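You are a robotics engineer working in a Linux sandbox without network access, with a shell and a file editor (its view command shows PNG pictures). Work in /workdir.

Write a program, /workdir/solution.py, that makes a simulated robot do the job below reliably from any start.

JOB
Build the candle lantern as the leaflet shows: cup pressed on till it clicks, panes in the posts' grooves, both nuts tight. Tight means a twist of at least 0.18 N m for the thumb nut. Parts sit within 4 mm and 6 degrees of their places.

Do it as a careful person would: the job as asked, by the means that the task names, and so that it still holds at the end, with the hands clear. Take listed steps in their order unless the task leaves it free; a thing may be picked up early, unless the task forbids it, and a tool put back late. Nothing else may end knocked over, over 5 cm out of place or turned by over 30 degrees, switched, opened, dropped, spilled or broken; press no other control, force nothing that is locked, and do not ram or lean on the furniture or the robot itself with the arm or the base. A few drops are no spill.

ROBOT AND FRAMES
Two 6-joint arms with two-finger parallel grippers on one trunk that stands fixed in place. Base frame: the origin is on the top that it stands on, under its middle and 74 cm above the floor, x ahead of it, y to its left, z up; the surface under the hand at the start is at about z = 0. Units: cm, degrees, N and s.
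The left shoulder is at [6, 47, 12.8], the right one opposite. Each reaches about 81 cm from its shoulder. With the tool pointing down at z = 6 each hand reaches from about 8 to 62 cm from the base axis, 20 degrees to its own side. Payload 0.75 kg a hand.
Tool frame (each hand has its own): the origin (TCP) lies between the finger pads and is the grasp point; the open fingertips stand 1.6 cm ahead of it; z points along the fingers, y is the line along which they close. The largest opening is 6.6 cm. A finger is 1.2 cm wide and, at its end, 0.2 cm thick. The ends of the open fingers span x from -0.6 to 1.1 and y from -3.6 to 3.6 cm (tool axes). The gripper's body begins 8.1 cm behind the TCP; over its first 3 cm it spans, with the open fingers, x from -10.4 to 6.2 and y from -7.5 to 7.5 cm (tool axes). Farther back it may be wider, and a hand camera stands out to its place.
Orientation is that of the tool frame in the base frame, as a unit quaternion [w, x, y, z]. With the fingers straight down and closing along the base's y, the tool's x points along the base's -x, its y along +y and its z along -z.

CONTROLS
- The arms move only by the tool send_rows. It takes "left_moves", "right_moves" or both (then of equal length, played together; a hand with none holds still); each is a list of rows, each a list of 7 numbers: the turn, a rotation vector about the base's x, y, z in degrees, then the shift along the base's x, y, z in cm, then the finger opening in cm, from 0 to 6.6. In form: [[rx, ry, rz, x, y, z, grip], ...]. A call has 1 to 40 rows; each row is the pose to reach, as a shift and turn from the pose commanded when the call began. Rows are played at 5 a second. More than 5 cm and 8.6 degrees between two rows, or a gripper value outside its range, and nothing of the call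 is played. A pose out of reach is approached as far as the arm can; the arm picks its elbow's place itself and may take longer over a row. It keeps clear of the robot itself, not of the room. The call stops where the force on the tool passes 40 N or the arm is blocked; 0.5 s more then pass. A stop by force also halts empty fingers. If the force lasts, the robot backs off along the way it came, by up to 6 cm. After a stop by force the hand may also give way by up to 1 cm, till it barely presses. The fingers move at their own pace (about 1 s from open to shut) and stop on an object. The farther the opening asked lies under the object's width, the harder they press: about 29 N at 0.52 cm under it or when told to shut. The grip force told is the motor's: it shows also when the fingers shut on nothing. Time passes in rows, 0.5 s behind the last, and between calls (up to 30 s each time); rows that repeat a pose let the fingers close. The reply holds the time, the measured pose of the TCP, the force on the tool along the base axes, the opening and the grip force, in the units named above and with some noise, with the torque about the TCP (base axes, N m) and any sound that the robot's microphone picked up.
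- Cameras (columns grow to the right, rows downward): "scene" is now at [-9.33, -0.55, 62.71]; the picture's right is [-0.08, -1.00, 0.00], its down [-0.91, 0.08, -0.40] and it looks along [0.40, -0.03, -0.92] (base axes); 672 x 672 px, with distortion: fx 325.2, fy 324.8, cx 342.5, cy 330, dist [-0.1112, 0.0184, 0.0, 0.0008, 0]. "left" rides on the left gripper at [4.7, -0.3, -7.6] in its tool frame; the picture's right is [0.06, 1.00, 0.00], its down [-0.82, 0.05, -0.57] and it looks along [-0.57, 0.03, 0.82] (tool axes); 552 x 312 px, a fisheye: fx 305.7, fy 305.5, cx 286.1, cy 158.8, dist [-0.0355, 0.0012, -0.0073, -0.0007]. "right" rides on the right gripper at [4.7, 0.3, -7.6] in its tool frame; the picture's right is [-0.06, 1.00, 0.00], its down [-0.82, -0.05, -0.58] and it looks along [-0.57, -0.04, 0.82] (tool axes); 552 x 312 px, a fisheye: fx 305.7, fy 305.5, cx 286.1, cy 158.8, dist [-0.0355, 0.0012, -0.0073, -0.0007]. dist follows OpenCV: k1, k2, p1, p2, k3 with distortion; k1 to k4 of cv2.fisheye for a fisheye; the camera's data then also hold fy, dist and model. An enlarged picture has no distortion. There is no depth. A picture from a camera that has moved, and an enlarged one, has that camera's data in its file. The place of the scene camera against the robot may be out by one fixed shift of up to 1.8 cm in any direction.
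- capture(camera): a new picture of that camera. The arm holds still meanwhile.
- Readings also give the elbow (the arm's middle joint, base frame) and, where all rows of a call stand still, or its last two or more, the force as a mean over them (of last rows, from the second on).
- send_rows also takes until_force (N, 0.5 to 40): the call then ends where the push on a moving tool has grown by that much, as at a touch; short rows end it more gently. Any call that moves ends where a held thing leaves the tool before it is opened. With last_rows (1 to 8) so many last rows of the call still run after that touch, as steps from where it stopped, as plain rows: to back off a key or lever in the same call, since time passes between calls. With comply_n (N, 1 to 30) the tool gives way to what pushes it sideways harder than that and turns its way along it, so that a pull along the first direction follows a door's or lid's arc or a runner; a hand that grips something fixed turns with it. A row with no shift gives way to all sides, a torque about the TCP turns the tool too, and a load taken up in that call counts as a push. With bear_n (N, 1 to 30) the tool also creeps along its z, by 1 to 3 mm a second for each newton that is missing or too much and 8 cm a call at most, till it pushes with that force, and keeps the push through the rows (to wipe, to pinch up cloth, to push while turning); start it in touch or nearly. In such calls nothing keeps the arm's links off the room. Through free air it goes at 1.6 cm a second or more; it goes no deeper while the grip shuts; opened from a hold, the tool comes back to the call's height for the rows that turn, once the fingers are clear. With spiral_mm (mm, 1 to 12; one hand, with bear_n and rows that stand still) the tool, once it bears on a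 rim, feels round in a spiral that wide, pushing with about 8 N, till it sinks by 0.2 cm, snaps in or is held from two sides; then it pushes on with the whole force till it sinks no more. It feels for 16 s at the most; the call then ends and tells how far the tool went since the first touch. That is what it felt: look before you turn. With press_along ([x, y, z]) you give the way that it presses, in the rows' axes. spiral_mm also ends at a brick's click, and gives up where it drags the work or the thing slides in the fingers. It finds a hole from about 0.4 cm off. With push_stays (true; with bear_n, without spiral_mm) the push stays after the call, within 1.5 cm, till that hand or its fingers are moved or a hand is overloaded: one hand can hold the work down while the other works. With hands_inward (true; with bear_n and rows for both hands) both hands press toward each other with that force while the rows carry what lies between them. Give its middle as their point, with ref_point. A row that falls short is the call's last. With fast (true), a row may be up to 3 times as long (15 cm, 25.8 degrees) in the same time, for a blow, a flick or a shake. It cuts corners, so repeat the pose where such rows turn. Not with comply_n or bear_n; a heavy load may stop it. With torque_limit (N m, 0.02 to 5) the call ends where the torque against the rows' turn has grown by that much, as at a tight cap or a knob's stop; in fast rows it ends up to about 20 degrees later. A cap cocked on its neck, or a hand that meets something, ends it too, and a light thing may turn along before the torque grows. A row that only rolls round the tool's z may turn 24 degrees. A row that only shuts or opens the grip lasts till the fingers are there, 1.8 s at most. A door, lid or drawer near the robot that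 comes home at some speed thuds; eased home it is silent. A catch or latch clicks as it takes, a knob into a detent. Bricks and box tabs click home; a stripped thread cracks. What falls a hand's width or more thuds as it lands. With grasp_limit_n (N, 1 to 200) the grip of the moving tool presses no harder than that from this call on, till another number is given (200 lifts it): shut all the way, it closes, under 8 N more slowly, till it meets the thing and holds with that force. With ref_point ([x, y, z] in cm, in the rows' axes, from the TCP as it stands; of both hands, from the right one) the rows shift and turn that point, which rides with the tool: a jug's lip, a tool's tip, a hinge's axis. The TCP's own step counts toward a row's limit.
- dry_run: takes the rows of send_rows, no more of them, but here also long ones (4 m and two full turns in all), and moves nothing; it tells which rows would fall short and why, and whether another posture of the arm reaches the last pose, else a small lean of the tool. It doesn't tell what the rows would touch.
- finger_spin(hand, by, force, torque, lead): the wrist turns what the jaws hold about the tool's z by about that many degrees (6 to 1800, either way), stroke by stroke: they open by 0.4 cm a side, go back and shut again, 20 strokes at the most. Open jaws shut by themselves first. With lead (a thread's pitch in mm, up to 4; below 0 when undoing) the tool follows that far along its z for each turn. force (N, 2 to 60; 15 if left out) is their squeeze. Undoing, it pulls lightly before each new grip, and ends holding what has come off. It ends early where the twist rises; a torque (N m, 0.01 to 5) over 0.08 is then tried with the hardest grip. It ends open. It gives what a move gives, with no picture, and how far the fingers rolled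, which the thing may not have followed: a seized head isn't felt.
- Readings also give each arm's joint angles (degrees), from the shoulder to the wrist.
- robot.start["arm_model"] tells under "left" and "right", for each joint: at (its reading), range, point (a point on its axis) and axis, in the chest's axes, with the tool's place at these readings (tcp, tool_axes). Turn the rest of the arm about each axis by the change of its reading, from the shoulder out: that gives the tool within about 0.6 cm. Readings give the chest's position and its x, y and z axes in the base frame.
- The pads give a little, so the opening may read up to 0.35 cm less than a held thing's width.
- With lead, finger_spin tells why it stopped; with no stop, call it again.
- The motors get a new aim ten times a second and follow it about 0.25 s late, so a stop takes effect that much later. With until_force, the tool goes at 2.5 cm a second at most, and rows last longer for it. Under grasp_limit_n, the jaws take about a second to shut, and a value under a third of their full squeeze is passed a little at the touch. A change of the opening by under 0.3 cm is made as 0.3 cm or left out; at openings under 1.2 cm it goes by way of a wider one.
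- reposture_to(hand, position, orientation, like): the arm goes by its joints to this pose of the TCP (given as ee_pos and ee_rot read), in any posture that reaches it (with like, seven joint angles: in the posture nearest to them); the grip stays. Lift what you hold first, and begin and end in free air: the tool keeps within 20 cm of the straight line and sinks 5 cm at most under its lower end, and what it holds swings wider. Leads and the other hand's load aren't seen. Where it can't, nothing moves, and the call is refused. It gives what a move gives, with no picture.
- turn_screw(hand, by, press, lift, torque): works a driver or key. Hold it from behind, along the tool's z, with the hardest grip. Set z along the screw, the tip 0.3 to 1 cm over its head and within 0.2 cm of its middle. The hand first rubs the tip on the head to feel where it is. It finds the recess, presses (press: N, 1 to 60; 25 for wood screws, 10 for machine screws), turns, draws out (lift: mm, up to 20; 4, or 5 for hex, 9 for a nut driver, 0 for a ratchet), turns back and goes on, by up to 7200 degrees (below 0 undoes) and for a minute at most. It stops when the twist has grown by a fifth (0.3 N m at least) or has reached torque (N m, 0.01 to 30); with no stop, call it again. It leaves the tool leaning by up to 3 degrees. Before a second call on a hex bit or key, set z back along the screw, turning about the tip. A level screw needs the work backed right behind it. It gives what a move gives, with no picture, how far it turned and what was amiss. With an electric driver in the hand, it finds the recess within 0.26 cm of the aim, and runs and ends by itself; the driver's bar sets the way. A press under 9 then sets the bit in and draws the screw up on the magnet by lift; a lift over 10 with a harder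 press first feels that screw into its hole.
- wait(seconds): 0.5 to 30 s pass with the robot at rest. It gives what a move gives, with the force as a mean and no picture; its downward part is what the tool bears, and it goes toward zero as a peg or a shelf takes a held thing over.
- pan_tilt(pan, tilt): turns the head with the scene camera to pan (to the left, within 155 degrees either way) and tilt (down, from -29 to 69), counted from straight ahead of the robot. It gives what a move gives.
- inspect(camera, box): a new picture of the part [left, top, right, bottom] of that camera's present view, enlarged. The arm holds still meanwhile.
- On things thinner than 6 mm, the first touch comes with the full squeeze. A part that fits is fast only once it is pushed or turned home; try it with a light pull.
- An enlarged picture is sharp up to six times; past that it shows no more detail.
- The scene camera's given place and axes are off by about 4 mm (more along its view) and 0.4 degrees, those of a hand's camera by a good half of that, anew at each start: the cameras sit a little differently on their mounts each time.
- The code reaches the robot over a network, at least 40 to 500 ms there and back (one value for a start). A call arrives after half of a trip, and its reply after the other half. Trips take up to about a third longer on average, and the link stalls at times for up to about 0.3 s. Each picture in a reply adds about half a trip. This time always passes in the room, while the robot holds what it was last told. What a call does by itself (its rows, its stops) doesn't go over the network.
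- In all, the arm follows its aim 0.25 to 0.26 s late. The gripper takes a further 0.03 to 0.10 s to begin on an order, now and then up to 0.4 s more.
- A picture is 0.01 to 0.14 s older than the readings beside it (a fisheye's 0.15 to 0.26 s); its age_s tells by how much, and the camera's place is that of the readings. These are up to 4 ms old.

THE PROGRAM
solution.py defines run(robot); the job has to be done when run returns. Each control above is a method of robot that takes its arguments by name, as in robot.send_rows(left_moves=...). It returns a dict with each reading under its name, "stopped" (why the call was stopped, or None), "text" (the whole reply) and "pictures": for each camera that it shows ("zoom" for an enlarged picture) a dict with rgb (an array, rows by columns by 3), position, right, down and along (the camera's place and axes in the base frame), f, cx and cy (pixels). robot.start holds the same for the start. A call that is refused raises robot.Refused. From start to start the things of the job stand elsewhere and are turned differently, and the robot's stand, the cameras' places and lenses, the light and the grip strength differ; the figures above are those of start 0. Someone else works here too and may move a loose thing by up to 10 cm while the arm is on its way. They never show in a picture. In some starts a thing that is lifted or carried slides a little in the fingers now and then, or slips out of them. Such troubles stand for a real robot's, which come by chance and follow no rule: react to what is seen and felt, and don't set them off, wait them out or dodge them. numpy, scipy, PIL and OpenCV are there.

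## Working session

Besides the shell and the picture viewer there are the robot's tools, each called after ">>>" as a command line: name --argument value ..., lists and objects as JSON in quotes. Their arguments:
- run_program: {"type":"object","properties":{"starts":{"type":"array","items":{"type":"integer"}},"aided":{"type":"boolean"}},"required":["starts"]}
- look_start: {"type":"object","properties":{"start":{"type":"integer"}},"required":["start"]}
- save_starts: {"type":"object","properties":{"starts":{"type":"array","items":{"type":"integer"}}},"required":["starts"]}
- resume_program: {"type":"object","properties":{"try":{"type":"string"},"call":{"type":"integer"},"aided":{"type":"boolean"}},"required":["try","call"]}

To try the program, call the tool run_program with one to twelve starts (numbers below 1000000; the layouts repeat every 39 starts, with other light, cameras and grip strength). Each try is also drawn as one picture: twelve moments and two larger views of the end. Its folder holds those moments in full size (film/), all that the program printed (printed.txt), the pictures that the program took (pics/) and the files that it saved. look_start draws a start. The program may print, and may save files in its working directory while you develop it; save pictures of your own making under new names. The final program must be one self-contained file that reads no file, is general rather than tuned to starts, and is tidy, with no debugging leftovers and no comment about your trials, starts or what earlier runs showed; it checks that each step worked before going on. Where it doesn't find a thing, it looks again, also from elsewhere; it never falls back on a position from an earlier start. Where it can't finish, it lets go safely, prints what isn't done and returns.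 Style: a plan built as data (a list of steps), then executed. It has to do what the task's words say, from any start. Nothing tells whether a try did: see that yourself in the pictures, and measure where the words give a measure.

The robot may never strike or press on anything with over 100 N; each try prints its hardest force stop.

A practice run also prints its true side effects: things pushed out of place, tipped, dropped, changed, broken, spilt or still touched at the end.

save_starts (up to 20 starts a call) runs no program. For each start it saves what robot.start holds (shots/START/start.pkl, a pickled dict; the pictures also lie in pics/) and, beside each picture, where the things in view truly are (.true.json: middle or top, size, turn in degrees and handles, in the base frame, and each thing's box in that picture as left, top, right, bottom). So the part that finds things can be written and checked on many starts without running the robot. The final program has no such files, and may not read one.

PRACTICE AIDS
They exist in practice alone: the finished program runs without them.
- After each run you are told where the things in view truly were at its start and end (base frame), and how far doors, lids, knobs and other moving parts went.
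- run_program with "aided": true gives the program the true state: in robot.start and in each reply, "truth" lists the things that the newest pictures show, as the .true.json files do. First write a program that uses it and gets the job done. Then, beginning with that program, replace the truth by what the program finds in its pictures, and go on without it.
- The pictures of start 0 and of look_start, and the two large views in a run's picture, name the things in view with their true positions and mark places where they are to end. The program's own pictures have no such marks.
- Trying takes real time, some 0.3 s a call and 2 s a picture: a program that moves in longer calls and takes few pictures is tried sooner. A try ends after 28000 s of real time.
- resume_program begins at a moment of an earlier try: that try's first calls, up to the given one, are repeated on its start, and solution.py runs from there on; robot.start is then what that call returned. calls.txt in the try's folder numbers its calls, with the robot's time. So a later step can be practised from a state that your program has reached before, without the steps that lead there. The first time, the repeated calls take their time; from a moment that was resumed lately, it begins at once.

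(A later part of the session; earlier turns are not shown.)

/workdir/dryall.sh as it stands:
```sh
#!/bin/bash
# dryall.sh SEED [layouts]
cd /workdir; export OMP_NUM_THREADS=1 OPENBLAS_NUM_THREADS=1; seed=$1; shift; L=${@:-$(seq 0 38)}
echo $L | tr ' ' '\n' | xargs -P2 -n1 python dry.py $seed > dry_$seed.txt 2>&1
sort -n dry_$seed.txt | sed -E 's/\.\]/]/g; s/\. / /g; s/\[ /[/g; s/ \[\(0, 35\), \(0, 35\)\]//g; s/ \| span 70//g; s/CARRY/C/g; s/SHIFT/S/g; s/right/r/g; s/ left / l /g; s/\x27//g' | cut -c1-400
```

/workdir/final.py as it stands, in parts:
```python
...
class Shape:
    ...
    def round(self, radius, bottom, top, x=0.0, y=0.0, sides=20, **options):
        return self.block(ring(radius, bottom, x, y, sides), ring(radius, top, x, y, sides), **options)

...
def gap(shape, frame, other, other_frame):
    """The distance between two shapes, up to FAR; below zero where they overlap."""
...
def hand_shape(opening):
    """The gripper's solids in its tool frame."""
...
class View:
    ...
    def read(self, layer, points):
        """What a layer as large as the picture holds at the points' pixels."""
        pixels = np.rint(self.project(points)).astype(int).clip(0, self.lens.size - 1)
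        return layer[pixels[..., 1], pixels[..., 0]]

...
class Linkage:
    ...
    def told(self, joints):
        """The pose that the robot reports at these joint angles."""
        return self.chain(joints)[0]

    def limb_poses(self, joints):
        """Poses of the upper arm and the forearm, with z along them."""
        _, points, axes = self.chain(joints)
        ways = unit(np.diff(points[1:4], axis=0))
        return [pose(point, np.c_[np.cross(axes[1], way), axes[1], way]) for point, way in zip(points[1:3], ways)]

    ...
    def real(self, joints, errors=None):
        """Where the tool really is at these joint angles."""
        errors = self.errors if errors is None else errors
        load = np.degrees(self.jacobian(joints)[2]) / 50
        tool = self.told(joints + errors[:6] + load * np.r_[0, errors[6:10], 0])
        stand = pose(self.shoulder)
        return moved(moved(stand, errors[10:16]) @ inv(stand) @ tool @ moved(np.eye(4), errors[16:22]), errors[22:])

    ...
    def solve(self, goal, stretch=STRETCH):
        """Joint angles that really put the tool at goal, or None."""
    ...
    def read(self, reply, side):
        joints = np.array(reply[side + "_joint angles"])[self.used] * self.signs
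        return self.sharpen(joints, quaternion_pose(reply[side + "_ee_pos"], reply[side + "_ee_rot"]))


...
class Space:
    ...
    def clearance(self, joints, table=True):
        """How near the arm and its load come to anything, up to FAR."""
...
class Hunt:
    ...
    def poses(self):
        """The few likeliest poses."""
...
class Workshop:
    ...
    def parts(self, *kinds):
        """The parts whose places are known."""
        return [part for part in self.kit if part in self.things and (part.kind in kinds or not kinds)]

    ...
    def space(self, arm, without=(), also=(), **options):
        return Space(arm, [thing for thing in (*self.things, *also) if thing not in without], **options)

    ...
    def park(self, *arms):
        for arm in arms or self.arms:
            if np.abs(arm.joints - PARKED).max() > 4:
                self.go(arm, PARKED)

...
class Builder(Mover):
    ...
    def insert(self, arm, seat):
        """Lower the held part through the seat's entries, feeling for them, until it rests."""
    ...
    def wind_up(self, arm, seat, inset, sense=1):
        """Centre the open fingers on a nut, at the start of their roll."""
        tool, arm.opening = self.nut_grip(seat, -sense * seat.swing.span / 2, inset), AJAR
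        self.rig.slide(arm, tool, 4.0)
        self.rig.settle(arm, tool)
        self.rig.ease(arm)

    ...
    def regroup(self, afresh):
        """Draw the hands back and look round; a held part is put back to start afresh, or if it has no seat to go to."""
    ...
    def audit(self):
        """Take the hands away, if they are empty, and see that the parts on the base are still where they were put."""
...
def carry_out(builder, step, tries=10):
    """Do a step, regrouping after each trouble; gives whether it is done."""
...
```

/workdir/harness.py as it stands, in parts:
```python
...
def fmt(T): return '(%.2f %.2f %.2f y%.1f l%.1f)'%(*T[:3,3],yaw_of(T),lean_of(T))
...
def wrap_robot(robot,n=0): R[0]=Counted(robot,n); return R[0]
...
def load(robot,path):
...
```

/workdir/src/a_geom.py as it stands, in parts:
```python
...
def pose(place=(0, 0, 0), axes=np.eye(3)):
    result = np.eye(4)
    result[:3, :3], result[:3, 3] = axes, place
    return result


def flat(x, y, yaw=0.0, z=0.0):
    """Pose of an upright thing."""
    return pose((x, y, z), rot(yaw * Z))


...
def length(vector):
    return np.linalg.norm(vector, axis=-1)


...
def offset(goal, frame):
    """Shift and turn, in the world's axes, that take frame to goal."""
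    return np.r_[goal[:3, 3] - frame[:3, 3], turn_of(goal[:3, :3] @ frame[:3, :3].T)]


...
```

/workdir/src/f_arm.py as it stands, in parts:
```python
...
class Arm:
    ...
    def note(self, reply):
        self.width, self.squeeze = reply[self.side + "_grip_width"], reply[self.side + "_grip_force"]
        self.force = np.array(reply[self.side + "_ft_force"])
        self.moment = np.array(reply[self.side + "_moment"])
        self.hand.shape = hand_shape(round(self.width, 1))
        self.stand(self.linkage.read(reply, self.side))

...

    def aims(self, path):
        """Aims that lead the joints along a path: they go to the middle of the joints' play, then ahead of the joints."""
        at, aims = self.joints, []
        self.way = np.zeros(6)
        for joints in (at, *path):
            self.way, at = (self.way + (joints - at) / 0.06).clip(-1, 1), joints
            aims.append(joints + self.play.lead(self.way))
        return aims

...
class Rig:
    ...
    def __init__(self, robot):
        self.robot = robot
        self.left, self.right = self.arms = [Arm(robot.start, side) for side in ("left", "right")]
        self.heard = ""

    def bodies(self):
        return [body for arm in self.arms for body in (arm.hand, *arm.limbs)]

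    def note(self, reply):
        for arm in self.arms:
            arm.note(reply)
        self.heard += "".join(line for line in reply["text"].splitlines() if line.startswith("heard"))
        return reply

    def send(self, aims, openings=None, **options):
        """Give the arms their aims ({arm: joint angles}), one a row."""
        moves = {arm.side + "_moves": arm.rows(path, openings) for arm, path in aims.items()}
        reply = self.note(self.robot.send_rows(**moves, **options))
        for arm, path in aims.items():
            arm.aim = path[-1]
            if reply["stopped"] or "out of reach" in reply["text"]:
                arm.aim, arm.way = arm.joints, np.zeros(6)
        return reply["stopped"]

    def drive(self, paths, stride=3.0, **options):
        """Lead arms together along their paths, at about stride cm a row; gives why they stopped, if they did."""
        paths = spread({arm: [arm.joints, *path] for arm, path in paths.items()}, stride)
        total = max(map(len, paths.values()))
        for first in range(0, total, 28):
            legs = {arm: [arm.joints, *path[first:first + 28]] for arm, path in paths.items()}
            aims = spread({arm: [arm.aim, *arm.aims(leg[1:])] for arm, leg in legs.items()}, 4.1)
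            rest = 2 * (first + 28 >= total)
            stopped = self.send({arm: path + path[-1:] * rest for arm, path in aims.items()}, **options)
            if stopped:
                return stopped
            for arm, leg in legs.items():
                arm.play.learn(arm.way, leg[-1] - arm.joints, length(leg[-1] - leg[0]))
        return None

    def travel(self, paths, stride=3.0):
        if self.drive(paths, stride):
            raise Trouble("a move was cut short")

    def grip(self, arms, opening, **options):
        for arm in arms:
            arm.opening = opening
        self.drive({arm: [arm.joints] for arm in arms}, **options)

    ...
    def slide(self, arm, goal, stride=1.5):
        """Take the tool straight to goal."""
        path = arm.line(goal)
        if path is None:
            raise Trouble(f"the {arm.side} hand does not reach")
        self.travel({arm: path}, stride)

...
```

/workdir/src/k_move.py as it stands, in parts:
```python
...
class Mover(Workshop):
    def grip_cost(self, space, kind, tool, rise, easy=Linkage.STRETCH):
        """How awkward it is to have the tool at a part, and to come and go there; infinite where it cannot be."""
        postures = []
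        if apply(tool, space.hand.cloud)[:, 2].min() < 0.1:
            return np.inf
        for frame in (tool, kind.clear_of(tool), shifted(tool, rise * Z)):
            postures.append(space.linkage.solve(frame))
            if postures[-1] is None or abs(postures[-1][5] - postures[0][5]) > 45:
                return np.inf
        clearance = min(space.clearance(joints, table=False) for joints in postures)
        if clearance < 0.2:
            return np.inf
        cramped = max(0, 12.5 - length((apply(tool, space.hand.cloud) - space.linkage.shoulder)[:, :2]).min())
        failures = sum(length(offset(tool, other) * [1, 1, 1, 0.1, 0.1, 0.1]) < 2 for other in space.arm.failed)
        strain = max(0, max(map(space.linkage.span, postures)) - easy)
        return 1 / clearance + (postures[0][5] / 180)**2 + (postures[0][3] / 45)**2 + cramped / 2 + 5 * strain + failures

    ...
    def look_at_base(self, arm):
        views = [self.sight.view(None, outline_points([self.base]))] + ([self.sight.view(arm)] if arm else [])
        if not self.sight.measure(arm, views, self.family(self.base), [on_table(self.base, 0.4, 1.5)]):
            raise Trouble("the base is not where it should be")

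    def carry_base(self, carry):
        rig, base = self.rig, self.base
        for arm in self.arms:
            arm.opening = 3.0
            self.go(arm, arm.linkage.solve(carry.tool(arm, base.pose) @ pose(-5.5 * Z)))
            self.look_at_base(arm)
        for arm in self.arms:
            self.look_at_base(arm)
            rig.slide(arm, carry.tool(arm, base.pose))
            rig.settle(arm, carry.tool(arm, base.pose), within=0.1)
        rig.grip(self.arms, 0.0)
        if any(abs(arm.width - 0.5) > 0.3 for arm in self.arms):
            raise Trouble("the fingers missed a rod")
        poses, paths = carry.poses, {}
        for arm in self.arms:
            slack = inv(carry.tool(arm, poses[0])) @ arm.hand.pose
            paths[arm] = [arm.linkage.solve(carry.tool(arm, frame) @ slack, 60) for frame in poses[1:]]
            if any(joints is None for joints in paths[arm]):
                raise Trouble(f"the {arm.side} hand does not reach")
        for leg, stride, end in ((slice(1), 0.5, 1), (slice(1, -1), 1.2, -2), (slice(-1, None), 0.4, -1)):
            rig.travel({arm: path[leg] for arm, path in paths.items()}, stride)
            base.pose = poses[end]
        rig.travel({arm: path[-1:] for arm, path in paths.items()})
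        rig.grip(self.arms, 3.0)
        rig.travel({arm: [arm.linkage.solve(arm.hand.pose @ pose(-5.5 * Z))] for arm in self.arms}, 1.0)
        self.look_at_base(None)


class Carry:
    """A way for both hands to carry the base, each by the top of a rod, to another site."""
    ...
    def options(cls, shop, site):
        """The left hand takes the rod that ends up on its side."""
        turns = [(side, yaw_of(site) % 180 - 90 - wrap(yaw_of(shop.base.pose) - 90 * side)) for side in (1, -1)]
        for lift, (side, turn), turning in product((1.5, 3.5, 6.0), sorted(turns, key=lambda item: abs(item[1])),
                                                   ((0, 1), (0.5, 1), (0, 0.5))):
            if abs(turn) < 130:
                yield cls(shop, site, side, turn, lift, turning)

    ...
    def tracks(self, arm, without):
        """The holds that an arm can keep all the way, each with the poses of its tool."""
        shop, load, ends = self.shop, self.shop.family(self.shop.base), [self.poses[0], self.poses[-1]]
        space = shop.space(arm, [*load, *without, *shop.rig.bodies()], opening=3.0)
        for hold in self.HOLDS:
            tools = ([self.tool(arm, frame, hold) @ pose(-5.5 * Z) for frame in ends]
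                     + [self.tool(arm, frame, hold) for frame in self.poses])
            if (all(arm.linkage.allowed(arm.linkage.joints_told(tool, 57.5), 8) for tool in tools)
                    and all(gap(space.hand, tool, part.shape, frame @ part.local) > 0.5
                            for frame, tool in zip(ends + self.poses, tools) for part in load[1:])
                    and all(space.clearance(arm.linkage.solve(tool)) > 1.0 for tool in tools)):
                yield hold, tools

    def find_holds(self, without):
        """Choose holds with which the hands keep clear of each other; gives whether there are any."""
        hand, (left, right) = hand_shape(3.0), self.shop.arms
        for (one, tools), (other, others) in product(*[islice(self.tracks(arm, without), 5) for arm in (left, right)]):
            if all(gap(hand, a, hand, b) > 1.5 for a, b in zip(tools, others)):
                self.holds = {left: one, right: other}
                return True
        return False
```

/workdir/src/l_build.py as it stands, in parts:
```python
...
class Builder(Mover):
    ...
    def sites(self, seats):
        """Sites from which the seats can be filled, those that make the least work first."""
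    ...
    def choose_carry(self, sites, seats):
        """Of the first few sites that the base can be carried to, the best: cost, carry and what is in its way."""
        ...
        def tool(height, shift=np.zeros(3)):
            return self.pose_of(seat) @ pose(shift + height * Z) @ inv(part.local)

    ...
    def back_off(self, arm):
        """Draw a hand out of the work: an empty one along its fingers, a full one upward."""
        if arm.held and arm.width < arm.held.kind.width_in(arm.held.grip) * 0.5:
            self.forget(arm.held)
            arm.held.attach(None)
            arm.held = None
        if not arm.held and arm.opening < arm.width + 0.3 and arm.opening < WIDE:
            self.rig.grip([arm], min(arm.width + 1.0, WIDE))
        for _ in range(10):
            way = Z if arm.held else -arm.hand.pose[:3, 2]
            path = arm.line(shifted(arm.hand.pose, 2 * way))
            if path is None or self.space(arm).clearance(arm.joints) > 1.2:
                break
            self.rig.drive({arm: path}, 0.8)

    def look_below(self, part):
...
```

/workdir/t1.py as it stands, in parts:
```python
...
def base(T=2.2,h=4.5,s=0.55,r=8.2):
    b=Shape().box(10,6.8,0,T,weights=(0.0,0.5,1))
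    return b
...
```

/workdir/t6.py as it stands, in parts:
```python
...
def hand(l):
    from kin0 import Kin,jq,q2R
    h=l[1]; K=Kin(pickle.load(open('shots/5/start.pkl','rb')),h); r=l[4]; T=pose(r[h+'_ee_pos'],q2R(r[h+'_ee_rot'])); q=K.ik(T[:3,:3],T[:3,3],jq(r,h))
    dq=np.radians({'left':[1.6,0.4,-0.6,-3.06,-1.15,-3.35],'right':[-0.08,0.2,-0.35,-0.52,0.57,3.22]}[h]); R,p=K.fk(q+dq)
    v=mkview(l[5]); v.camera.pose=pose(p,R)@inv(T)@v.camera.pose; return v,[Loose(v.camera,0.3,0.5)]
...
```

```bash
cd /workdir && python3 - <<'EOF'
def edit(p,pairs):
    s=open(p).read()
    for a,b in pairs:
        assert s.count(a)==1,(p,s.count(a),a)
        s=s.replace(a,b)
    open(p,'w').write(s)
edit('src/f_arm.py',[
('''    def aims(self, path):
''','''    def failures(self, tool):
        return sum(length(offset(tool, other) * [1, 1, 1, 0.1, 0.1, 0.1]) < 2 for other in self.failed)

    def guarded(self, joints):
        """The hand and the forearm, each a shape and a pose, as the robot reckons them to keep its arms apart."""
        return [(self.hand.shape, self.linkage.told(joints)), (self.limbs[1].shape, self.linkage.limb_poses(joints)[1])]

    def aims(self, path):
'''),
('''        self.heard = ""

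''','''        self.heard = ""
        self.hemmed = False  # whether the robot held the last move back, to keep its arms apart

'''),
('''        reply = self.note(self.robot.send_rows(**moves, **options))
''','''        reply = self.note(self.robot.send_rows(**moves, **options))
        self.hemmed = "other arm" in reply["text"]
'''),
('''            if stopped:
                return stopped
''','''            if stopped or self.hemmed:
                return stopped or "the other arm"
'''),
('''    def grip(self, arms, opening, **options):
''','''    def withdraw(self, arm, path):
        """Take an arm along a short path; close to the other arm, without the lead that would first take it closer."""
        if self.drive({arm: path}, 0.8) and self.hemmed:
            self.send({arm: [arm.aim + joints - arm.joints for joints in path]})

    def grip(self, arms, opening, **options):
'''),
])
edit('src/l_build.py',[("            self.rig.drive({arm: path}, 0.8)\n","            self.rig.withdraw(arm, path)\n")])
edit('src/k_move.py',[
('''        failures = sum(length(offset(tool, other) * [1, 1, 1, 0.1, 0.1, 0.1]) < 2 for other in space.arm.failed)
''','''        failures = space.arm.failures(tool)
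'''),
('''            self.look_at_base(arm)
            rig.slide(arm, carry.tool(arm, base.pose))
''','''            self.look_at_base(arm)
            arm.failed.append(carry.tool(arm, base.pose))
            rig.slide(arm, carry.tool(arm, base.pose))
'''),
('''        rig.grip(self.arms, 3.0)
        rig.travel({arm: [arm.linkage.solve(arm.hand.pose @ pose(-5.5 * Z))] for arm in self.arms}, 1.0)
''','''        rig.grip(self.arms, 3.0)
        for arm in self.arms:
            arm.failed.pop()
        rig.travel({arm: [arm.linkage.solve(arm.hand.pose @ pose(-5.5 * Z))] for arm in self.arms}, 1.0)
'''),
('''        """The holds that an arm can keep all the way, each with the poses of its tool."""
''','''        """The holds that an arm can keep all the way, each with its postures; those that have failed come last."""
'''),
('''        for hold in self.HOLDS:
''','''        for hold in sorted(self.HOLDS, key=lambda hold: arm.failures(self.tool(arm, self.poses[0], hold))):
'''),
('''                            for frame, tool in zip(ends + self.poses, tools) for part in load[1:])
                    and all(space.clearance(arm.linkage.solve(tool)) > 1.0 for tool in tools)):
                yield hold, tools
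''','''                            for frame, tool in zip(ends + self.poses, tools) for part in load[1:])):
                postures = [arm.linkage.solve(tool) for tool in tools]
                if all(space.clearance(joints) > 1.0 for joints in postures):
                    yield hold, postures

    def apart(self, one, other):
        """Whether the arms are clear of each other in these postures, truly and as the robot reckons."""
        hand, (left, right) = hand_shape(3.0), self.shop.arms
        return (gap(hand, left.linkage.real(one), hand, right.linkage.real(other)) > 1.5
                and all(gap(*a, *b) > 1.2 for a, b in product(left.guarded(one), right.guarded(other))))
'''),
('''        """Choose holds with which the hands keep clear of each other; gives whether there are any."""
        hand, (left, right) = hand_shape(3.0), self.shop.arms
        for (one, tools), (other, others) in product(*[islice(self.tracks(arm, without), 5) for arm in (left, right)]):
            if all(gap(hand, a, hand, b) > 1.5 for a, b in zip(tools, others)):
                self.holds = {left: one, right: other}
                return True
''','''        """Choose holds with which the arms keep clear of each other; gives whether there are any."""
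        for pair in product(*[islice(self.tracks(arm, without), 5) for arm in self.shop.arms]):
            holds, tracks = zip(*pair)
            if all(map(self.apart, *tracks)):
                self.holds = dict(zip(self.shop.arms, holds))
                return True
'''),
])
edit('src/f_arm.py',[('''        """The hand and the forearm, each a shape and a pose, as the robot reckons them to keep its arms apart."""
        return [(self.hand.shape, self.linkage.told(joints))''','''        """The hand and the forearm, each a shape and a pose, as the robot reckons them to keep its arms apart."""
        return [(hand_shape(3.0), self.linkage.told(joints))''')])
EOF
python3 build.py; cat dry.py | head -64; cat > g4.py <<'EOF'
from harness import *
b,plan,k=load(None,'084_start191/state_295.pkl')
for c in Carry.options(b,flat(19,-7,30)):
    if round(c.turn)==75: break
c.holds=dict(zip(b.arms,[(0,22),(-25,52)]))
J=[a.linkage.solve(c.tool(a,c.poses[0])) for a in b.arms]
print([round(gap(*x,*y),2) for x,y in product(b.left.guarded(J[0]),b.right.guarded(J[1]))],c.apart(*J))
rest=[s for s in plan[k][3] if s.part is None]; t=time.time()
cost,c,bl=b.choose_carry(b.sites(rest),rest); print(cost,fmt(c.site),c.turn,c.holds.values(),[x.name for x in bl],time.time()-t)
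EOF
python3 g4.py; (timeout 550 ./dryall.sh 0 | cut -c1-210)
```

```text
3137 lines; long: []
"""offline planner check: perfect robot, no pictures"""
from dev import *
import dev
NAMES={'lantern base':BASE,'beeswax candle':CANDLE,'corner post':CORNER_POST,'glass pane':GLASS,'top frame':TOP_FRAME,'copper hood':HOOD,'strap handle':STRAP,'candle cup':CUP,'thumb nut':NUT}
class Bot:
    def __init__(s,st): s.start=st
OUT=[]
def log(*a):
    if a[0] in('WAY','SHIFT','CARRY'): OUT.append(' '.join(str(x) for x in a))
dev.log=log
class Ref(Exception): pass
def drive(self,paths,stride=3.0,rest=2,**o):
    for arm,path in paths.items():
        arm.hand.shape=hand_shape(round(arm.width if arm.opening==0 else arm.opening,1))
        if arm.opening: arm.width=arm.opening
        arm.stand(path[-1]); arm.aim=arm.joints
def grip(self,arms,opening,**o):
    for arm in arms:
        arm.opening=opening
        arm.width=opening or (0.5 if len(arms)>1 else min(SH[0].parts(),key=lambda p:length(apply(p.pose,p.kind.holds[0][0] if p.kind.holds else (0,0,99))-arm.hand.place) if p.kind is not TOP_FRAME else abs(length(p.place-arm.hand.place)-5.2)+0.5).kind.width-0.1)
        arm.hand.shape=hand_shape(round(arm.width,1))
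def creep(self,arm,goal,point=(0,0,0),step=0.3,push=7.0,way=-Z):
    if step==0.2: goal=shifted(goal,0.6*Z)
    if step==0.25: goal=shifted(goal,1.0*Z)
    self.slide(arm,goal); return 0
Rig.drive=drive; Rig.grip=grip; Rig.creep=creep; Rig.roll=lambda s,a,m,**k:None
Sight.view=lambda *a:None; Sight.measure=lambda *a,**k:True; Sight.find_grooves=lambda *a:False
Builder.look_in_hand=lambda *a:None; Builder.finish=lambda *a:None; Builder.click_home=lambda *a:None; Builder.look_round=lambda s:None; Builder.look_for=lambda *a:None
def screw(self,seat):
    arm,span=self.reach_nut(seat); self.wind_up(arm,seat)
    if span<80: OUT.append('span %d'%span)
Builder.run_down=screw; Builder.tighten=lambda s,seats:[s.reach_nut(x) for x in seats*2]
SH=[None]
LAY=json.load(open('layouts.json'))
def build(s,seed=0):
    st=pickle.load(open(f'shots/{s}/start.pkl','rb')); bot=Bot(st); bot.Refused=Ref; b=Builder(bot); SH[0]=b; r=np.random.default_rng(s+100*seed)
    b.sight.table=np.array([(-12,-62),(80,-62),(80,66),(-12,66)],np.float32)[:,None]
    b.things[-1].shape=mast_shape(np.array([-9,0,62.]))
    for a in b.arms:
        a.linkage.errors[:6]=r.normal(0,[.7,.7,.7,2,2,2.5])*(seed>0); a.stand(PARKED)
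    T=LAY[str(s)]; P=lambda k:[t for t in T if NAMES[t['name']] is k]
    for k in (*LARGE,*SMALL[:-1]):
        if k.stock: [p for p in b.kit if p.kind is k][0].pose=flat(*np.mean([t['centre'][:2] for t in P(k.stock[0][0])],0))
        else:
            for p,t in zip([p for p in b.kit if p.kind is k],P(k)): p.pose=flat(*t['centre'][:2],t['yaw'])
    for p,y in zip([p for p in b.kit if p.kind is CORNER_POST],(180,-90,0,-90)): p.local=p.local@flat(0,0,y)
    b.things+=b.kit
    far=max(t['centre'][0]+(t['size'][0]/2 if 0 else 0) for t in T if abs(t['centre'][1]-b.base.place[1])<22)
    b.things.append(Body('leaflet',leaflet_shape(),flat(max(55,b.base.place[0]+17,far+5),b.base.place[1])))
    return b
_anew=Builder.grip_anew
def anew(s,a): OUT.append('ANEW'); _anew(s,a)
Builder.grip_anew=anew
if __name__=='__main__':
  seed=int(sys.argv[1])
  for s in map(int,sys.argv[2:]):
    t0=time.time(); b=build(s,seed); OUT.clear(); ok='ok'
    for name,action,*args in make_plan()[2:]:
        try: action(b,*args) if name!="find the hidden parts" else None
        except Trouble as e: ok='FAIL %s: %s'%(name,e); break
    ways=[o.split() for o in OUT if o.startswith('WAY')]
    print(s,ok,'%.0fs'%(time.time()-t0),''.join(w[-2][0] for w in ways),'max',max([(float(w[-1]),w[1]) for w in ways] or [0]),'|',' | '.join(o for o in OUT if not o.startswith('WAY')).replace('  ',' ').replace('  ',' '),flush=True)
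[np.float64(2.8), 3.0, np.float64(0.81), 3.0] False
1.7012653516453982 (19.00 -7.00 0.00 y30.0 l0.0) -105.27639443731385 dict_values([(0, 35), (0, 35)]) ['hood'] 5.2383551597595215
                                                 ^^^^^^^^^^^^
                                                 ^^^^^^^^^^^^
                                                 ^^^^^^^^^^^^
                                                 ^^^^^^^^^^^^
                                                 ^^^^^^^^^^^^
                                                 ^^^^^^^^^^^^
                                                 ^^^^^^^^^^^^
                                                 ^^^^^^^^^^^^
                                                 ^^^^^^^^^^^^
                                                 ^^^^^^^^^^^^
                                                 ^^^^^^^^^^^^
                                                 ^^^^^^^^^^^^
                                                 ^^^^^^^^^^^^
                                                 ^^^^^^^^^^^^
                                                 ^^^^^^^^^^^^
                                                 ^^^^^^^^^^^^
                                                 ^^^^^^^^^^^^
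                                                 ^^^^^^^^^^^^
                                                 ^^^^^^^^^^^^
                                                 ^^^^^^^^^^^^
                                                 ^^^^^^^^^^^^
                                                 ^^^^^^^^^^^^
                                                 ^^^^^^^^^^^^
                                                 ^^^^^^^^^^^^
                                                 ^^^^^^^^^^^^
                                                 ^^^^^^^^^^^^
                                                 ^^^^^^^^^^^^
                                                 ^^^^^^^^^^^^
                                                 ^^^^^^^^^^^^
                    ^^^^^^^^^^^^^^^^^^^^^^^^^^^^^^^^^^^^^^^^^^^^^^^^^^^^^^^^^
                    ^^^^^^^^^^^^^^^^^^^^^^^^^^^^^^^^^^^^^^^^^^^^^^^^^^^^^^^^^
                    key=lambda pair: pair[1].linkage.stretch(pair[0].place)))
                    key=lambda pair: pair[1].linkage.stretch(pair[0].place)))
                  ~~~~~~~~~~~~~~~~^~~~~~~~~~~~~~~~~~~~~
                  ~~~~~~~~~~~~~~~~^~~~~~~~~~~~~~~~~~~~~
                  ~~~~~~~~~~~~~~~~^~~~~~~~~~~~~~~~~~~~~
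                  ~~~~~~~~~~~~~~~~^~~~~~~~~~~~~~~~~~~~~
                  ~~~~~~~~~~~~~~~~^~~~~~~~~~~~~~~~~~~~~
                  ~~~~~~~~~~~~~~~~^~~~~~~~~~~~~~~~~~~~~
                  ~~~~~~~~~~~~~~~~^~~~~~~~~~~~~~~~~~~~~
                  ~~~~~~~~~~~~~~~~^~~~~~~~~~~~~~~~~~~~~
                  ~~~~~~~~~~~~~~~~^~~~~~~~~~~~~~~~~~~~~
                  ~~~~~~~~~~~~~~~~^~~~~~~~~~~~~~~~~~~~~
                ~~~~~~~~~~~~~~~^^^^^^^^^^^^^^^^^^^^^
                ~~~~~~~~~~~~~~~^^^^^^^^^^^^^^^^^^^^^
                ~~~~~~~~~~~~~~~^^^^^^^^^^^^^^^^^^^^^
                ~~~~~~~~~~~~~~~^^^^^^^^^^^^^^^^^^^^^
                ~~~~~~~~~~~~~~~^^^^^^^^^^^^^^^^^^^^^
                ~~~~~~~~~~~~~~~^^^^^^^^^^^^^^^^^^^^^
                ~~~~~~~~~~~~~~~^^^^^^^^^^^^^^^^^^^^^
                ~~~~~~~~~~~~~~~^^^^^^^^^^^^^^^^^^^^^
                ~~~~~~~~~~~~~~~^^^^^^^^^^^^^^^^^^^^^
                ~~~~~~~~~~~~~~~^^^^^^^^^^^^^^^^^^^^^
              ~~~~~^^^^^^^^^^^^^^^^^^^^^^^^^^^^^^^^^^^
              ~~~~~^^^^^^^^^^^^^^^^^^^^^^^^^^^^^^^^^^^
              ~~~~~^^^^^^^^^^^^^^^^^^^^^^^^^^^^^^^^^^^
              ~~~~~^^^^^^^^^^^^^^^^^^^^^^^^^^^^^^^^^^^
              ~~~~~^^^^^^^^^^^^^^^^^^^^^^^^^^^^^^^^^^^
              ~~~~~^^^^^^^^^^^^^^^^^^^^^^^^^^^^^^^^^^^
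              ~~~~~^^^^^^^^^^^^^^^^^^^^^^^^^^^^^^^^^^^
              ~~~~~^^^^^^^^^^^^^^^^^^^^^^^^^^^^^^^^^^^
              ~~~~~^^^^^^^^^^^^^^^^^^^^^^^^^^^^^^^^^^^
              ~~~~~^^^^^^^^^^^^^^^^^^^^^^^^^^^^^^^^^^^
              ~~~~~^^^^^^^^^^^^^^^^^^^^^^^^^^^^^^^^^^^
              ~~~~~^^^^^^^^^^^^^^^^^^^^^^^^^^^^^^^^^^^
              ~~~~~^^^^^^^^^^^^^^^^^^^^^^^^^^^^^^^^^^^
              ~~~~~^^^^^^^^^^^^^^^^^^^^^^^^^^^^^^^^^^^
              ~~~~~^^^^^^^^^^^^^^^^^^^^^^^^^^^^^^^^^^^
              ~~~~~^^^^^^^^^^^^^^^^^^^^^^^^^^^^^^^^^^^
              ~~~~~^^^^^^^^^^^^^^^^^^^^^^^^^^^^^^^^^^^
              ~~~~~^^^^^^^^^^^^^^^^^^^^^^^^^^^^^^^^^^^
              ~~~~~^^^^^^^^^^^^^^^^^^^^^^^^^^^^^^^^^^^
              ~~~~~^^^^^^^^^^^^^^^^^^^^^^^^^^^^^^^^^^^
              ~~~~~^^^^^^^^^^^^^^^^^^^^^^^^^^^^^^^^^^^
              ~~~~~^^^^^^^^^^^^^^^^^^^^^^^^^^^^^^^^^^^
              ~~~~~^^^^^^^^^^^^^^^^^^^^^^^^^^^^^^^^^^^
              ~~~~~^^^^^^^^^^^^^^^^^^^^^^^^^^^^^^^^^^^
              ~~~~~^^^^^^^^^^^^^^^^^^^^^^^^^^^^^^^^^^^
              ~~~~~^^^^^^^^^^^^^^^^^^^^^^^^^^^^^^^^^^^
              ~~~~~^^^^^^^^^^^^^^^^^^^^^^^^^^^^^^^^^^^
              ~~~~~^^^^^^^^^^^^^^^^^^^^^^^^^^^^^^^^^^^
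              ~~~~~^^^^^^^^^^^^^^^^^^^^^^^^^^^^^^^^^^^
         ~~~~~~^^^^^^^^^
         ~~~~~~^^^^^^^^^
         ~~~~~~^^^^^^^^^
         ~~~~~~^^^^^^^^^
         ~~~~~~^^^^^^^^^
         ~~~~~~^^^^^^^^^
         ~~~~~~^^^^^^^^^
         ~~~~~~^^^^^^^^^
         ~~~~~~^^^^^^^^^
         ~~~~~~^^^^^^^^^
         ~~~~~~^^^^^^^^^
         ~~~~~~^^^^^^^^^
         ~~~~~~^^^^^^^^^
         ~~~~~~^^^^^^^^^
         ~~~~~~^^^^^^^^^
         ~~~~~~^^^^^^^^^
         ~~~~~~^^^^^^^^^
         ~~~~~~^^^^^^^^^
         ~~~~~~^^^^^^^^^
         ~~~~~~^^^^^^^^^
         ~~~~~~^^^^^^^^^
         ~~~~~~^^^^^^^^^
         ~~~~~~^^^^^^^^^
         ~~~~~~^^^^^^^^^
         ~~~~~~^^^^^^^^^
         ~~~~~~^^^^^^^^^
         ~~~~~~^^^^^^^^^
         ~~~~~~^^^^^^^^^
         ~~~~~~^^^^^^^^^
         ~~~~~~^^^^^^^^^
         ~~~~~~^^^^^^^^^
         ~~~~~~^^^^^^^^^
         ~~~~~~^^^^^^^^^
         ~~~~~~^^^^^^^^^
         ~~~~~~^^^^^^^^^
         ~~~~~~^^^^^^^^^
         ~~~~~~^^^^^^^^^
         ~~~~~~^^^^^^^^^
         ~~~~~~^^^^^^^^^
       ~~~~~~~~~~~~~~~~~~~~~^^^^^^^^^^
       ~~~~~~~~~~~~~~~~~~~~~^^^^^^^^^^
       ~~~~~~~~~~~~~~~~~~~~~^^^^^^^^^^
       ~~~~~~~~~~~~~~~~~~~~~^^^^^^^^^^
       ~~~~~~~~~~~~~~~~~~~~~^^^^^^^^^^
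       ~~~~~~~~~~~~~~~~~~~~~^^^^^^^^^^
       ~~~~~~~~~~~~~~~~~~~~~^^^^^^^^^^
       ~~~~~~~~~~~~~~~~~~~~~^^^^^^^^^^
       ~~~~~~~~~~~~~~~~~~~~~^^^^^^^^^^
       ~~~~~~~~~~~~~~~~~~~~~^^^^^^^^^^
    fit = Fit([view], parts, loose, self.sight.screens()).search()
    fit = Fit([view], parts, loose, self.sight.screens()).search()
    fit = Fit([view], parts, loose, self.sight.screens()).search()
    fit = Fit([view], parts, loose, self.sight.screens()).search()
    fit = Fit([view], parts, loose, self.sight.screens()).search()
    fit = Fit([view], parts, loose, self.sight.screens()).search()
    fit = Fit([view], parts, loose, self.sight.screens()).search()
    fit = Fit([view], parts, loose, self.sight.screens()).search()
    fit = Fit([view], parts, loose, self.sight.screens()).search()
    fit = Fit([view], parts, loose, self.sight.screens()).search()
    fit = Fit([view], parts, loose, self.sight.screens()).search()
    fit = Fit([view], parts, loose, self.sight.screens()).search()
    fit = Fit([view], parts, loose, self.sight.screens()).search()
    fit = Fit([view], parts, loose, self.sight.screens()).search()
    fit = Fit([view], parts, loose, self.sight.screens()).search()
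    fit = Fit([view], parts, loose, self.sight.screens()).search()
    fit = Fit([view], parts, loose, self.sight.screens()).search()
    fit = Fit([view], parts, loose, self.sight.screens()).search()
    fit = Fit([view], parts, loose, self.sight.screens()).search()
    fit = Fit([view], parts, loose, self.sight.screens()).search()
    fit = Fit([view], parts, loose, self.sight.screens()).search()
    fit = Fit([view], parts, loose, self.sight.screens()).search()
    fit = Fit([view], parts, loose, self.sight.screens()).search()
    fit = Fit([view], parts, loose, self.sight.screens()).search()
    fit = Fit([view], parts, loose, self.sight.screens()).search()
    fit = Fit([view], parts, loose, self.sight.screens()).search()
    fit = Fit([view], parts, loose, self.sight.screens()).search()
    fit = Fit([view], parts, loose, self.sight.screens()).search()
    fit = Fit([view], parts, loose, self.sight.screens()).search()
    for goal in self.free_spots(part, arm, keep_out):
    for goal in self.free_spots(part, arm, keep_out):
    for goal in self.free_spots(part, arm, keep_out):
    for goal in self.free_spots(part, arm, keep_out):
    for goal in self.free_spots(part, arm, keep_out):
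    for goal in self.free_spots(part, arm, keep_out):
    for goal in self.free_spots(part, arm, keep_out):
    for goal in self.free_spots(part, arm, keep_out):
    for goal in self.free_spots(part, arm, keep_out):
    for goal in self.free_spots(part, arm, keep_out):
    if self.sight.over_table(place, 8) and all(gap(part.shape.block_around, frame, *other) > 2.9
    if self.sight.over_table(place, 8) and all(gap(part.shape.block_around, frame, *other) > 2.9
    if self.sight.over_table(place, 8) and all(gap(part.shape.block_around, frame, *other) > 2.9
    if self.sight.over_table(place, 8) and all(gap(part.shape.block_around, frame, *other) > 2.9
    if self.sight.over_table(place, 8) and all(gap(part.shape.block_around, frame, *other) > 2.9
    if self.sight.over_table(place, 8) and all(gap(part.shape.block_around, frame, *other) > 2.9
    if self.sight.over_table(place, 8) and all(gap(part.shape.block_around, frame, *other) > 2.9
    if self.sight.over_table(place, 8) and all(gap(part.shape.block_around, frame, *other) > 2.9
    if self.sight.over_table(place, 8) and all(gap(part.shape.block_around, frame, *other) > 2.9
    if self.sight.over_table(place, 8) and all(gap(part.shape.block_around, frame, *other) > 2.9
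    return np.all(places[..., :2] @ self.table[:, :2].T + self.table[:, 2] < -margin, -1)
    return np.all(places[..., :2] @ self.table[:, :2].T + self.table[:, 2] < -margin, -1)
    return np.all(places[..., :2] @ self.table[:, :2].T + self.table[:, 2] < -margin, -1)
    return np.all(places[..., :2] @ self.table[:, :2].T + self.table[:, 2] < -margin, -1)
    return np.all(places[..., :2] @ self.table[:, :2].T + self.table[:, 2] < -margin, -1)
    return np.all(places[..., :2] @ self.table[:, :2].T + self.table[:, 2] < -margin, -1)
    return np.all(places[..., :2] @ self.table[:, :2].T + self.table[:, 2] < -margin, -1)
    return np.all(places[..., :2] @ self.table[:, :2].T + self.table[:, 2] < -margin, -1)
    return np.all(places[..., :2] @ self.table[:, :2].T + self.table[:, 2] < -margin, -1)
    return np.all(places[..., :2] @ self.table[:, :2].T + self.table[:, 2] < -margin, -1)
    self.audit()
    self.audit()
    self.audit()
    self.audit()
    self.audit()
    self.audit()
    self.audit()
    self.audit()
    self.audit()
    self.audit()
    self.audit()
    self.audit()
    self.audit()
    self.audit()
    self.audit()
    self.audit()
    self.audit()
    self.fetch(seats, stage)
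    self.fetch(seats, stage)
    self.fetch(seats, stage)
    self.fetch(seats, stage)
    self.fetch(seats, stage)
    self.fetch(seats, stage)
    self.fetch(seats, stage)
    self.fetch(seats, stage)
    self.fetch(seats, stage)
< truncated lines 282-611 >
...ile "/workdir/src/d_view.py", line 244, in traces
  File "/workdir/src/d_view.py", line 244, in traces
  File "/workdir/src/d_view.py", line 244, in traces
  File "/workdir/src/d_view.py", line 244, in traces
  File "/workdir/src/d_view.py", line 244, in traces
  File "/workdir/src/d_view.py", line 244, in traces
  File "/workdir/src/d_view.py", line 244, in traces
  File "/workdir/src/d_view.py", line 244, in traces
  File "/workdir/src/d_view.py", line 244, in traces
  File "/workdir/src/d_view.py", line 244, in traces
  File "/workdir/src/d_view.py", line 244, in traces
  File "/workdir/src/d_view.py", line 244, in traces
  File "/workdir/src/d_view.py", line 244, in traces
  File "/workdir/src/d_view.py", line 244, in traces
  File "/workdir/src/d_view.py", line 244, in traces
  File "/workdir/src/d_view.py", line 244, in traces
  File "/workdir/src/d_view.py", line 244, in traces
  File "/workdir/src/d_view.py", line 244, in traces
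  File "/workdir/src/d_view.py", line 244, in traces
  File "/workdir/src/d_view.py", line 244, in traces
  File "/workdir/src/d_view.py", line 244, in traces
  File "/workdir/src/d_view.py", line 244, in traces
  File "/workdir/src/d_view.py", line 244, in traces
  File "/workdir/src/d_view.py", line 244, in traces
  File "/workdir/src/d_view.py", line 244, in traces
  File "/workdir/src/d_view.py", line 244, in traces
  File "/workdir/src/d_view.py", line 285, in search
  File "/workdir/src/d_view.py", line 285, in search
  File "/workdir/src/d_view.py", line 285, in search
  File "/workdir/src/d_view.py", line 285, in search
  File "/workdir/src/d_view.py", line 285, in search
  File "/workdir/src/d_view.py", line 285, in search
  File "/workdir/src/d_view.py", line 285, in search
  File "/workdir/src/d_view.py", line 285, in search
  File "/workdir/src/d_view.py", line 285, in search
  File "/workdir/src/d_view.py", line 285, in search
  File "/workdir/src/d_view.py", line 285, in search
  File "/workdir/src/d_view.py", line 285, in search
  File "/workdir/src/d_view.py", line 285, in search
  File "/workdir/src/d_view.py", line 285, in search
  File "/workdir/src/d_view.py", line 285, in search
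  File "/workdir/src/d_view.py", line 285, in search
  File "/workdir/src/d_view.py", line 285, in search
  File "/workdir/src/d_view.py", line 285, in search
  File "/workdir/src/d_view.py", line 285, in search
  File "/workdir/src/d_view.py", line 285, in search
  File "/workdir/src/d_view.py", line 285, in search
  File "/workdir/src/d_view.py", line 285, in search
  File "/workdir/src/d_view.py", line 285, in search
  File "/workdir/src/d_view.py", line 285, in search
  File "/workdir/src/d_view.py", line 285, in search
  File "/workdir/src/d_view.py", line 285, in search
  File "/workdir/src/d_view.py", line 285, in search
  File "/workdir/src/d_view.py", line 285, in search
  File "/workdir/src/d_view.py", line 285, in search
  File "/workdir/src/h_sight.py", line 96, in over_table
  File "/workdir/src/h_sight.py", line 96, in over_table
  File "/workdir/src/h_sight.py", line 96, in over_table
  File "/workdir/src/h_sight.py", line 96, in over_table
  File "/workdir/src/h_sight.py", line 96, in over_table
  File "/workdir/src/h_sight.py", line 96, in over_table
  File "/workdir/src/h_sight.py", line 96, in over_table
  File "/workdir/src/h_sight.py", line 96, in over_table
  File "/workdir/src/h_sight.py", line 96, in over_table
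  File "/workdir/src/h_sight.py", line 96, in over_table
  File "/workdir/src/k_move.py", line 244, in free_spots
  File "/workdir/src/k_move.py", line 244, in free_spots
  File "/workdir/src/k_move.py", line 244, in free_spots
  File "/workdir/src/k_move.py", line 244, in free_spots
  File "/workdir/src/k_move.py", line 244, in free_spots
  File "/workdir/src/k_move.py", line 244, in free_spots
  File "/workdir/src/k_move.py", line 244, in free_spots
  File "/workdir/src/k_move.py", line 244, in free_spots
  File "/workdir/src/k_move.py", line 244, in free_spots
  File "/workdir/src/k_move.py", line 244, in free_spots
  File "/workdir/src/k_move.py", line 251, in shift
  File "/workdir/src/k_move.py", line 251, in shift
  File "/workdir/src/k_move.py", line 251, in shift
  File "/workdir/src/k_move.py", line 251, in shift
  File "/workdir/src/k_move.py", line 251, in shift
  File "/workdir/src/k_move.py", line 251, in shift
  File "/workdir/src/k_move.py", line 251, in shift
  File "/workdir/src/k_move.py", line 251, in shift
  File "/workdir/src/k_move.py", line 251, in shift
  File "/workdir/src/k_move.py", line 251, in shift
  File "/workdir/src/l_build.py", line 152, in place_base
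  File "/workdir/src/l_build.py", line 152, in place_base
  File "/workdir/src/l_build.py", line 152, in place_base
  File "/workdir/src/l_build.py", line 152, in place_base
  File "/workdir/src/l_build.py", line 152, in place_base
  File "/workdir/src/l_build.py", line 152, in place_base
  File "/workdir/src/l_build.py", line 152, in place_base
  File "/workdir/src/l_build.py", line 152, in place_base
  File "/workdir/src/l_build.py", line 155, in place_base
  File "/workdir/src/l_build.py", line 155, in place_base
  File "/workdir/src/l_build.py", line 155, in place_base
  File "/workdir/src/l_build.py", line 155, in place_base
  File "/workdir/src/l_build.py", line 155, in place_base
  File "/workdir/src/l_build.py", line 155, in place_base
  File "/workdir/src/l_build.py", line 155, in place_base
  File "/workdir/src/l_build.py", line 155, in place_base
  File "/workdir/src/l_build.py", line 155, in place_base
  File "/workdir/src/l_build.py", line 155, in place_base
  File "/workdir/src/l_build.py", line 155, in place_base
  File "/workdir/src/l_build.py", line 155, in place_base
  File "/workdir/src/l_build.py", line 155, in place_base
  File "/workdir/src/l_build.py", line 155, in place_base
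  File "/workdir/src/l_build.py", line 155, in place_base
  File "/workdir/src/l_build.py", line 155, in place_base
  File "/workdir/src/l_build.py", line 155, in place_base
  File "/workdir/src/l_build.py", line 232, in fetch
  File "/workdir/src/l_build.py", line 232, in fetch
  File "/workdir/src/l_build.py", line 232, in fetch
  File "/workdir/src/l_build.py", line 232, in fetch
  File "/workdir/src/l_build.py", line 232, in fetch
  File "/workdir/src/l_build.py", line 232, in fetch
  File "/workdir/src/l_build.py", line 232, in fetch
  File "/workdir/src/l_build.py", line 232, in fetch
  File "/workdir/src/l_build.py", line 232, in fetch
  File "/workdir/src/l_build.py", line 232, in fetch
  File "/workdir/src/l_build.py", line 232, in fetch
  File "/workdir/src/l_build.py", line 232, in fetch
  File "/workdir/src/l_build.py", line 232, in fetch
  File "/workdir/src/l_build.py", line 232, in fetch
  File "/workdir/src/l_build.py", line 232, in fetch
  File "/workdir/src/l_build.py", line 232, in fetch
  File "/workdir/src/l_build.py", line 232, in fetch
  File "/workdir/src/l_build.py", line 232, in fetch
  File "/workdir/src/l_build.py", line 232, in fetch
  File "/workdir/src/l_build.py", line 232, in fetch
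  File "/workdir/src/l_build.py", line 232, in fetch
  File "/workdir/src/l_build.py", line 232, in fetch
  File "/workdir/src/l_build.py", line 232, in fetch
  File "/workdir/src/l_build.py", line 232, in fetch
  File "/workdir/src/l_build.py", line 232, in fetch
  File "/workdir/src/l_build.py", line 234, in fetch
  File "/workdir/src/l_build.py", line 234, in fetch
  File "/workdir/src/l_build.py", line 302, in install
  File "/workdir/src/l_build.py", line 302, in install
  File "/workdir/src/l_build.py", line 302, in install
  File "/workdir/src/l_build.py", line 302, in install
  File "/workdir/src/l_build.py", line 302, in install
  File "/workdir/src/l_build.py", line 302, in install
  File "/workdir/src/l_build.py", line 302, in install
  File "/workdir/src/l_build.py", line 302, in install
  File "/workdir/src/l_build.py", line 302, in install
  File "/workdir/src/l_build.py", line 302, in install
  File "/workdir/src/l_build.py", line 302, in install
  File "/workdir/src/l_build.py", line 302, in install
  File "/workdir/src/l_build.py", line 302, in install
  File "/workdir/src/l_build.py", line 302, in install
  File "/workdir/src/l_build.py", line 302, in install
  File "/workdir/src/l_build.py", line 302, in install
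  File "/workdir/src/l_build.py", line 302, in install
  File "/workdir/src/l_build.py", line 302, in install
  File "/workdir/src/l_build.py", line 302, in install
  File "/workdir/src/l_build.py", line 302, in install
  File "/workdir/src/l_build.py", line 302, in install
  File "/workdir/src/l_build.py", line 302, in install
  File "/workdir/src/l_build.py", line 302, in install
  File "/workdir/src/l_build.py", line 302, in install
  File "/workdir/src/l_build.py", line 302, in install
  File "/workdir/src/l_build.py", line 302, in install
  File "/workdir/src/l_build.py", line 302, in install
  File "/workdir/src/l_build.py", line 594, in audit
  File "/workdir/src/l_build.py", line 594, in audit
  File "/workdir/src/l_build.py", line 594, in audit
  File "/workdir/src/l_build.py", line 594, in audit
  File "/workdir/src/l_build.py", line 594, in audit
  File "/workdir/src/l_build.py", line 594, in audit
  File "/workdir/src/l_build.py", line 594, in audit
  File "/workdir/src/l_build.py", line 594, in audit
  File "/workdir/src/l_build.py", line 594, in audit
  File "/workdir/src/l_build.py", line 594, in audit
  File "/workdir/src/l_build.py", line 594, in audit
  File "/workdir/src/l_build.py", line 594, in audit
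  File "/workdir/src/l_build.py", line 594, in audit
  File "/workdir/src/l_build.py", line 594, in audit
  File "/workdir/src/l_build.py", line 594, in audit
  File "/workdir/src/l_build.py", line 594, in audit
  File "/workdir/src/l_build.py", line 594, in audit
  File "/workdir/src/l_build.py", line 594, in audit
  File "/workdir/src/l_build.py", line 594, in audit
  File "/workdir/src/l_build.py", line 594, in audit
  File "/workdir/src/l_build.py", line 594, in audit
  File "/workdir/src/l_build.py", line 594, in audit
  File "/workdir/src/l_build.py", line 594, in audit
  File "/workdir/src/l_build.py", line 594, in audit
  File "/workdir/src/l_build.py", line 594, in audit
  File "/workdir/src/l_build.py", line 594, in audit
  File "/workdir/src/l_build.py", line 594, in audit
  File "/workdir/src/l_build.py", line 594, in audit
  File "/workdir/src/l_build.py", line 594, in audit
AttributeError: NoneType object has no attribute samples
AttributeError: NoneType object has no attribute samples
AttributeError: NoneType object has no attribute samples
AttributeError: NoneType object has no attribute samples
AttributeError: NoneType object has no attribute samples
AttributeError: NoneType object has no attribute samples
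AttributeError: NoneType object has no attribute samples
AttributeError: NoneType object has no attribute samples
AttributeError: NoneType object has no attribute samples
AttributeError: NoneType object has no attribute samples
AttributeError: NoneType object has no attribute samples
AttributeError: NoneType object has no attribute samples
AttributeError: NoneType object has no attribute samples
AttributeError: NoneType object has no attribute samples
AttributeError: NoneType object has no attribute samples
AttributeError: NoneType object has no attribute samples
AttributeError: NoneType object has no attribute samples
AttributeError: NoneType object has no attribute samples
AttributeError: NoneType object has no attribute samples
AttributeError: NoneType object has no attribute samples
AttributeError: NoneType object has no attribute samples
AttributeError: NoneType object has no attribute samples
AttributeError: NoneType object has no attribute samples
AttributeError: NoneType object has no attribute samples
AttributeError: NoneType object has no attribute samples
AttributeError: NoneType object has no attribute samples
AttributeError: NoneType object has no attribute samples
AttributeError: NoneType object has no attribute samples
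AttributeError: NoneType object has no attribute samples
Traceback (most recent call last):
Traceback (most recent call last):
Traceback (most recent call last):
Traceback (most recent call last):
Traceback (most recent call last):
Traceback (most recent call last):
Traceback (most recent call last):
Traceback (most recent call last):
Traceback (most recent call last):
Traceback (most recent call last):
Traceback (most recent call last):
Traceback (most recent call last):
Traceback (most recent call last):
Traceback (most recent call last):
Traceback (most recent call last):
Traceback (most recent call last):
Traceback (most recent call last):
Traceback (most recent call last):
Traceback (most recent call last):
Traceback (most recent call last):
Traceback (most recent call last):
Traceback (most recent call last):
Traceback (most recent call last):
Traceback (most recent call last):
Traceback (most recent call last):
Traceback (most recent call last):
Traceback (most recent call last):
Traceback (most recent call last):
Traceback (most recent call last):
Traceback (most recent call last):
Traceback (most recent call last):
Traceback (most recent call last):
Traceback (most recent call last):
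Traceback (most recent call last):
Traceback (most recent call last):
Traceback (most recent call last):
Traceback (most recent call last):
Traceback (most recent call last):
Traceback (most recent call last):
ValueError: matmul: Input operand 1 has a mismatch in its core dimension 0, with gufunc signature (n?,k),(k,m?)->(n?,m?) (size 1 is different from 2)
ValueError: matmul: Input operand 1 has a mismatch in its core dimension 0, with gufunc signature (n?,k),(k,m?)->(n?,m?) (size 1 is different from 2)
ValueError: matmul: Input operand 1 has a mismatch in its core dimension 0, with gufunc signature (n?,k),(k,m?)->(n?,m?) (size 1 is different from 2)
ValueError: matmul: Input operand 1 has a mismatch in its core dimension 0, with gufunc signature (n?,k),(k,m?)->(n?,m?) (size 1 is different from 2)
ValueError: matmul: Input operand 1 has a mismatch in its core dimension 0, with gufunc signature (n?,k),(k,m?)->(n?,m?) (size 1 is different from 2)
ValueError: matmul: Input operand 1 has a mismatch in its core dimension 0, with gufunc signature (n?,k),(k,m?)->(n?,m?) (size 1 is different from 2)
ValueError: matmul: Input operand 1 has a mismatch in its core dimension 0, with gufunc signature (n?,k),(k,m?)->(n?,m?) (size 1 is different from 2)
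ValueError: matmul: Input operand 1 has a mismatch in its core dimension 0, with gufunc signature (n?,k),(k,m?)->(n?,m?) (size 1 is different from 2)
ValueError: matmul: Input operand 1 has a mismatch in its core dimension 0, with gufunc signature (n?,k),(k,m?)->(n?,m?) (size 1 is different from 2)
ValueError: matmul: Input operand 1 has a mismatch in its core dimension 0, with gufunc signature (n?,k),(k,m?)->(n?,m?) (size 1 is different from 2)
```

```bash
cd /workdir && python3 - <<'EOF'
s=open('dry.py').read()
s=s.replace("b.sight.table=np.array([(-12,-62),(80,-62),(80,66),(-12,66)],np.float32)[:,None]","b.sight.table=ConvexHull(np.array([(-12,-62),(80,-62),(80,66),(-12,66)],float)).equations")
s=s.replace("self.wind_up(arm,seat)","self.wind_up(arm,seat,0.1)")
s=s.replace("SH=[None]","Builder.audit=lambda s:s.park(); Builder.swung=lambda *a:0; Builder.search=lambda *a:None\nSH=[None]")
open('dry.py','w').write(s)
EOF
export OMP_NUM_THREADS=1 OPENBLAS_NUM_THREADS=1; timeout 200 python3 dry.py 1 35 2>&1 | tail -8 | cut -c1-300; nproc
```

```text
35 ok 20s llllllrrrrlrrrr max (3.5, 'pane') | CARRY 0.3 [34. 11.] 135.0 39 1.5 [(0, 35), (0, 35)] [] | CARRY 1.8 [19. -7.] 30.0 -105 1.5 [(0, 35), (0, 35)] ['hood'] | SHIFT hood right 0.9 [26. -7.] [ 18. -26.] | span 70
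1
```

```bash
cd /workdir && export OMP_NUM_THREADS=1 OPENBLAS_NUM_THREADS=1; (seq 0 38 | xargs -P2 -n1 python3 dry.py 1 > dry_1.txt 2>&1 &) ; sleep 560; grep -c " ok " dry_1.txt; grep -v " ok " dry_1.txt | cut -c1-200 | head
```

```text
39
```

```bash
cd /workdir; python3 build.py; cat > solution.py <<'EOF'
import sys; sys.path.insert(0,'/workdir')
def run(robot):
    import harness as H
    H.cv2.setNumThreads(1); H.LIMIT[:]=620,4
    b,plan,k=H.load(None,'084_start191/state_295.pkl')
    c=H.wrap_robot(robot,356); b.rig.robot=c; b.rig.hemmed=False
    for o in (b,b.sight):
        if hasattr(o,'robot'): o.robot=c
    b.rig.note(robot.start)
    for a in b.arms: a.aim=a.joints; a.opening=0.0
    b.parts(H.HOOD)[0].pose=H.flat(19.3,-25.5,-22)
    try:
        for n in range(4):
            try: b.regroup(False); b.audit(); print('free after',n); break
            except H.Trouble as e: print('regroup:',e)
        print(H.carry_out(b,plan[k],3))
    except H.Abort: print('abort')
EOF
```

```text
3137 lines; long: []
```

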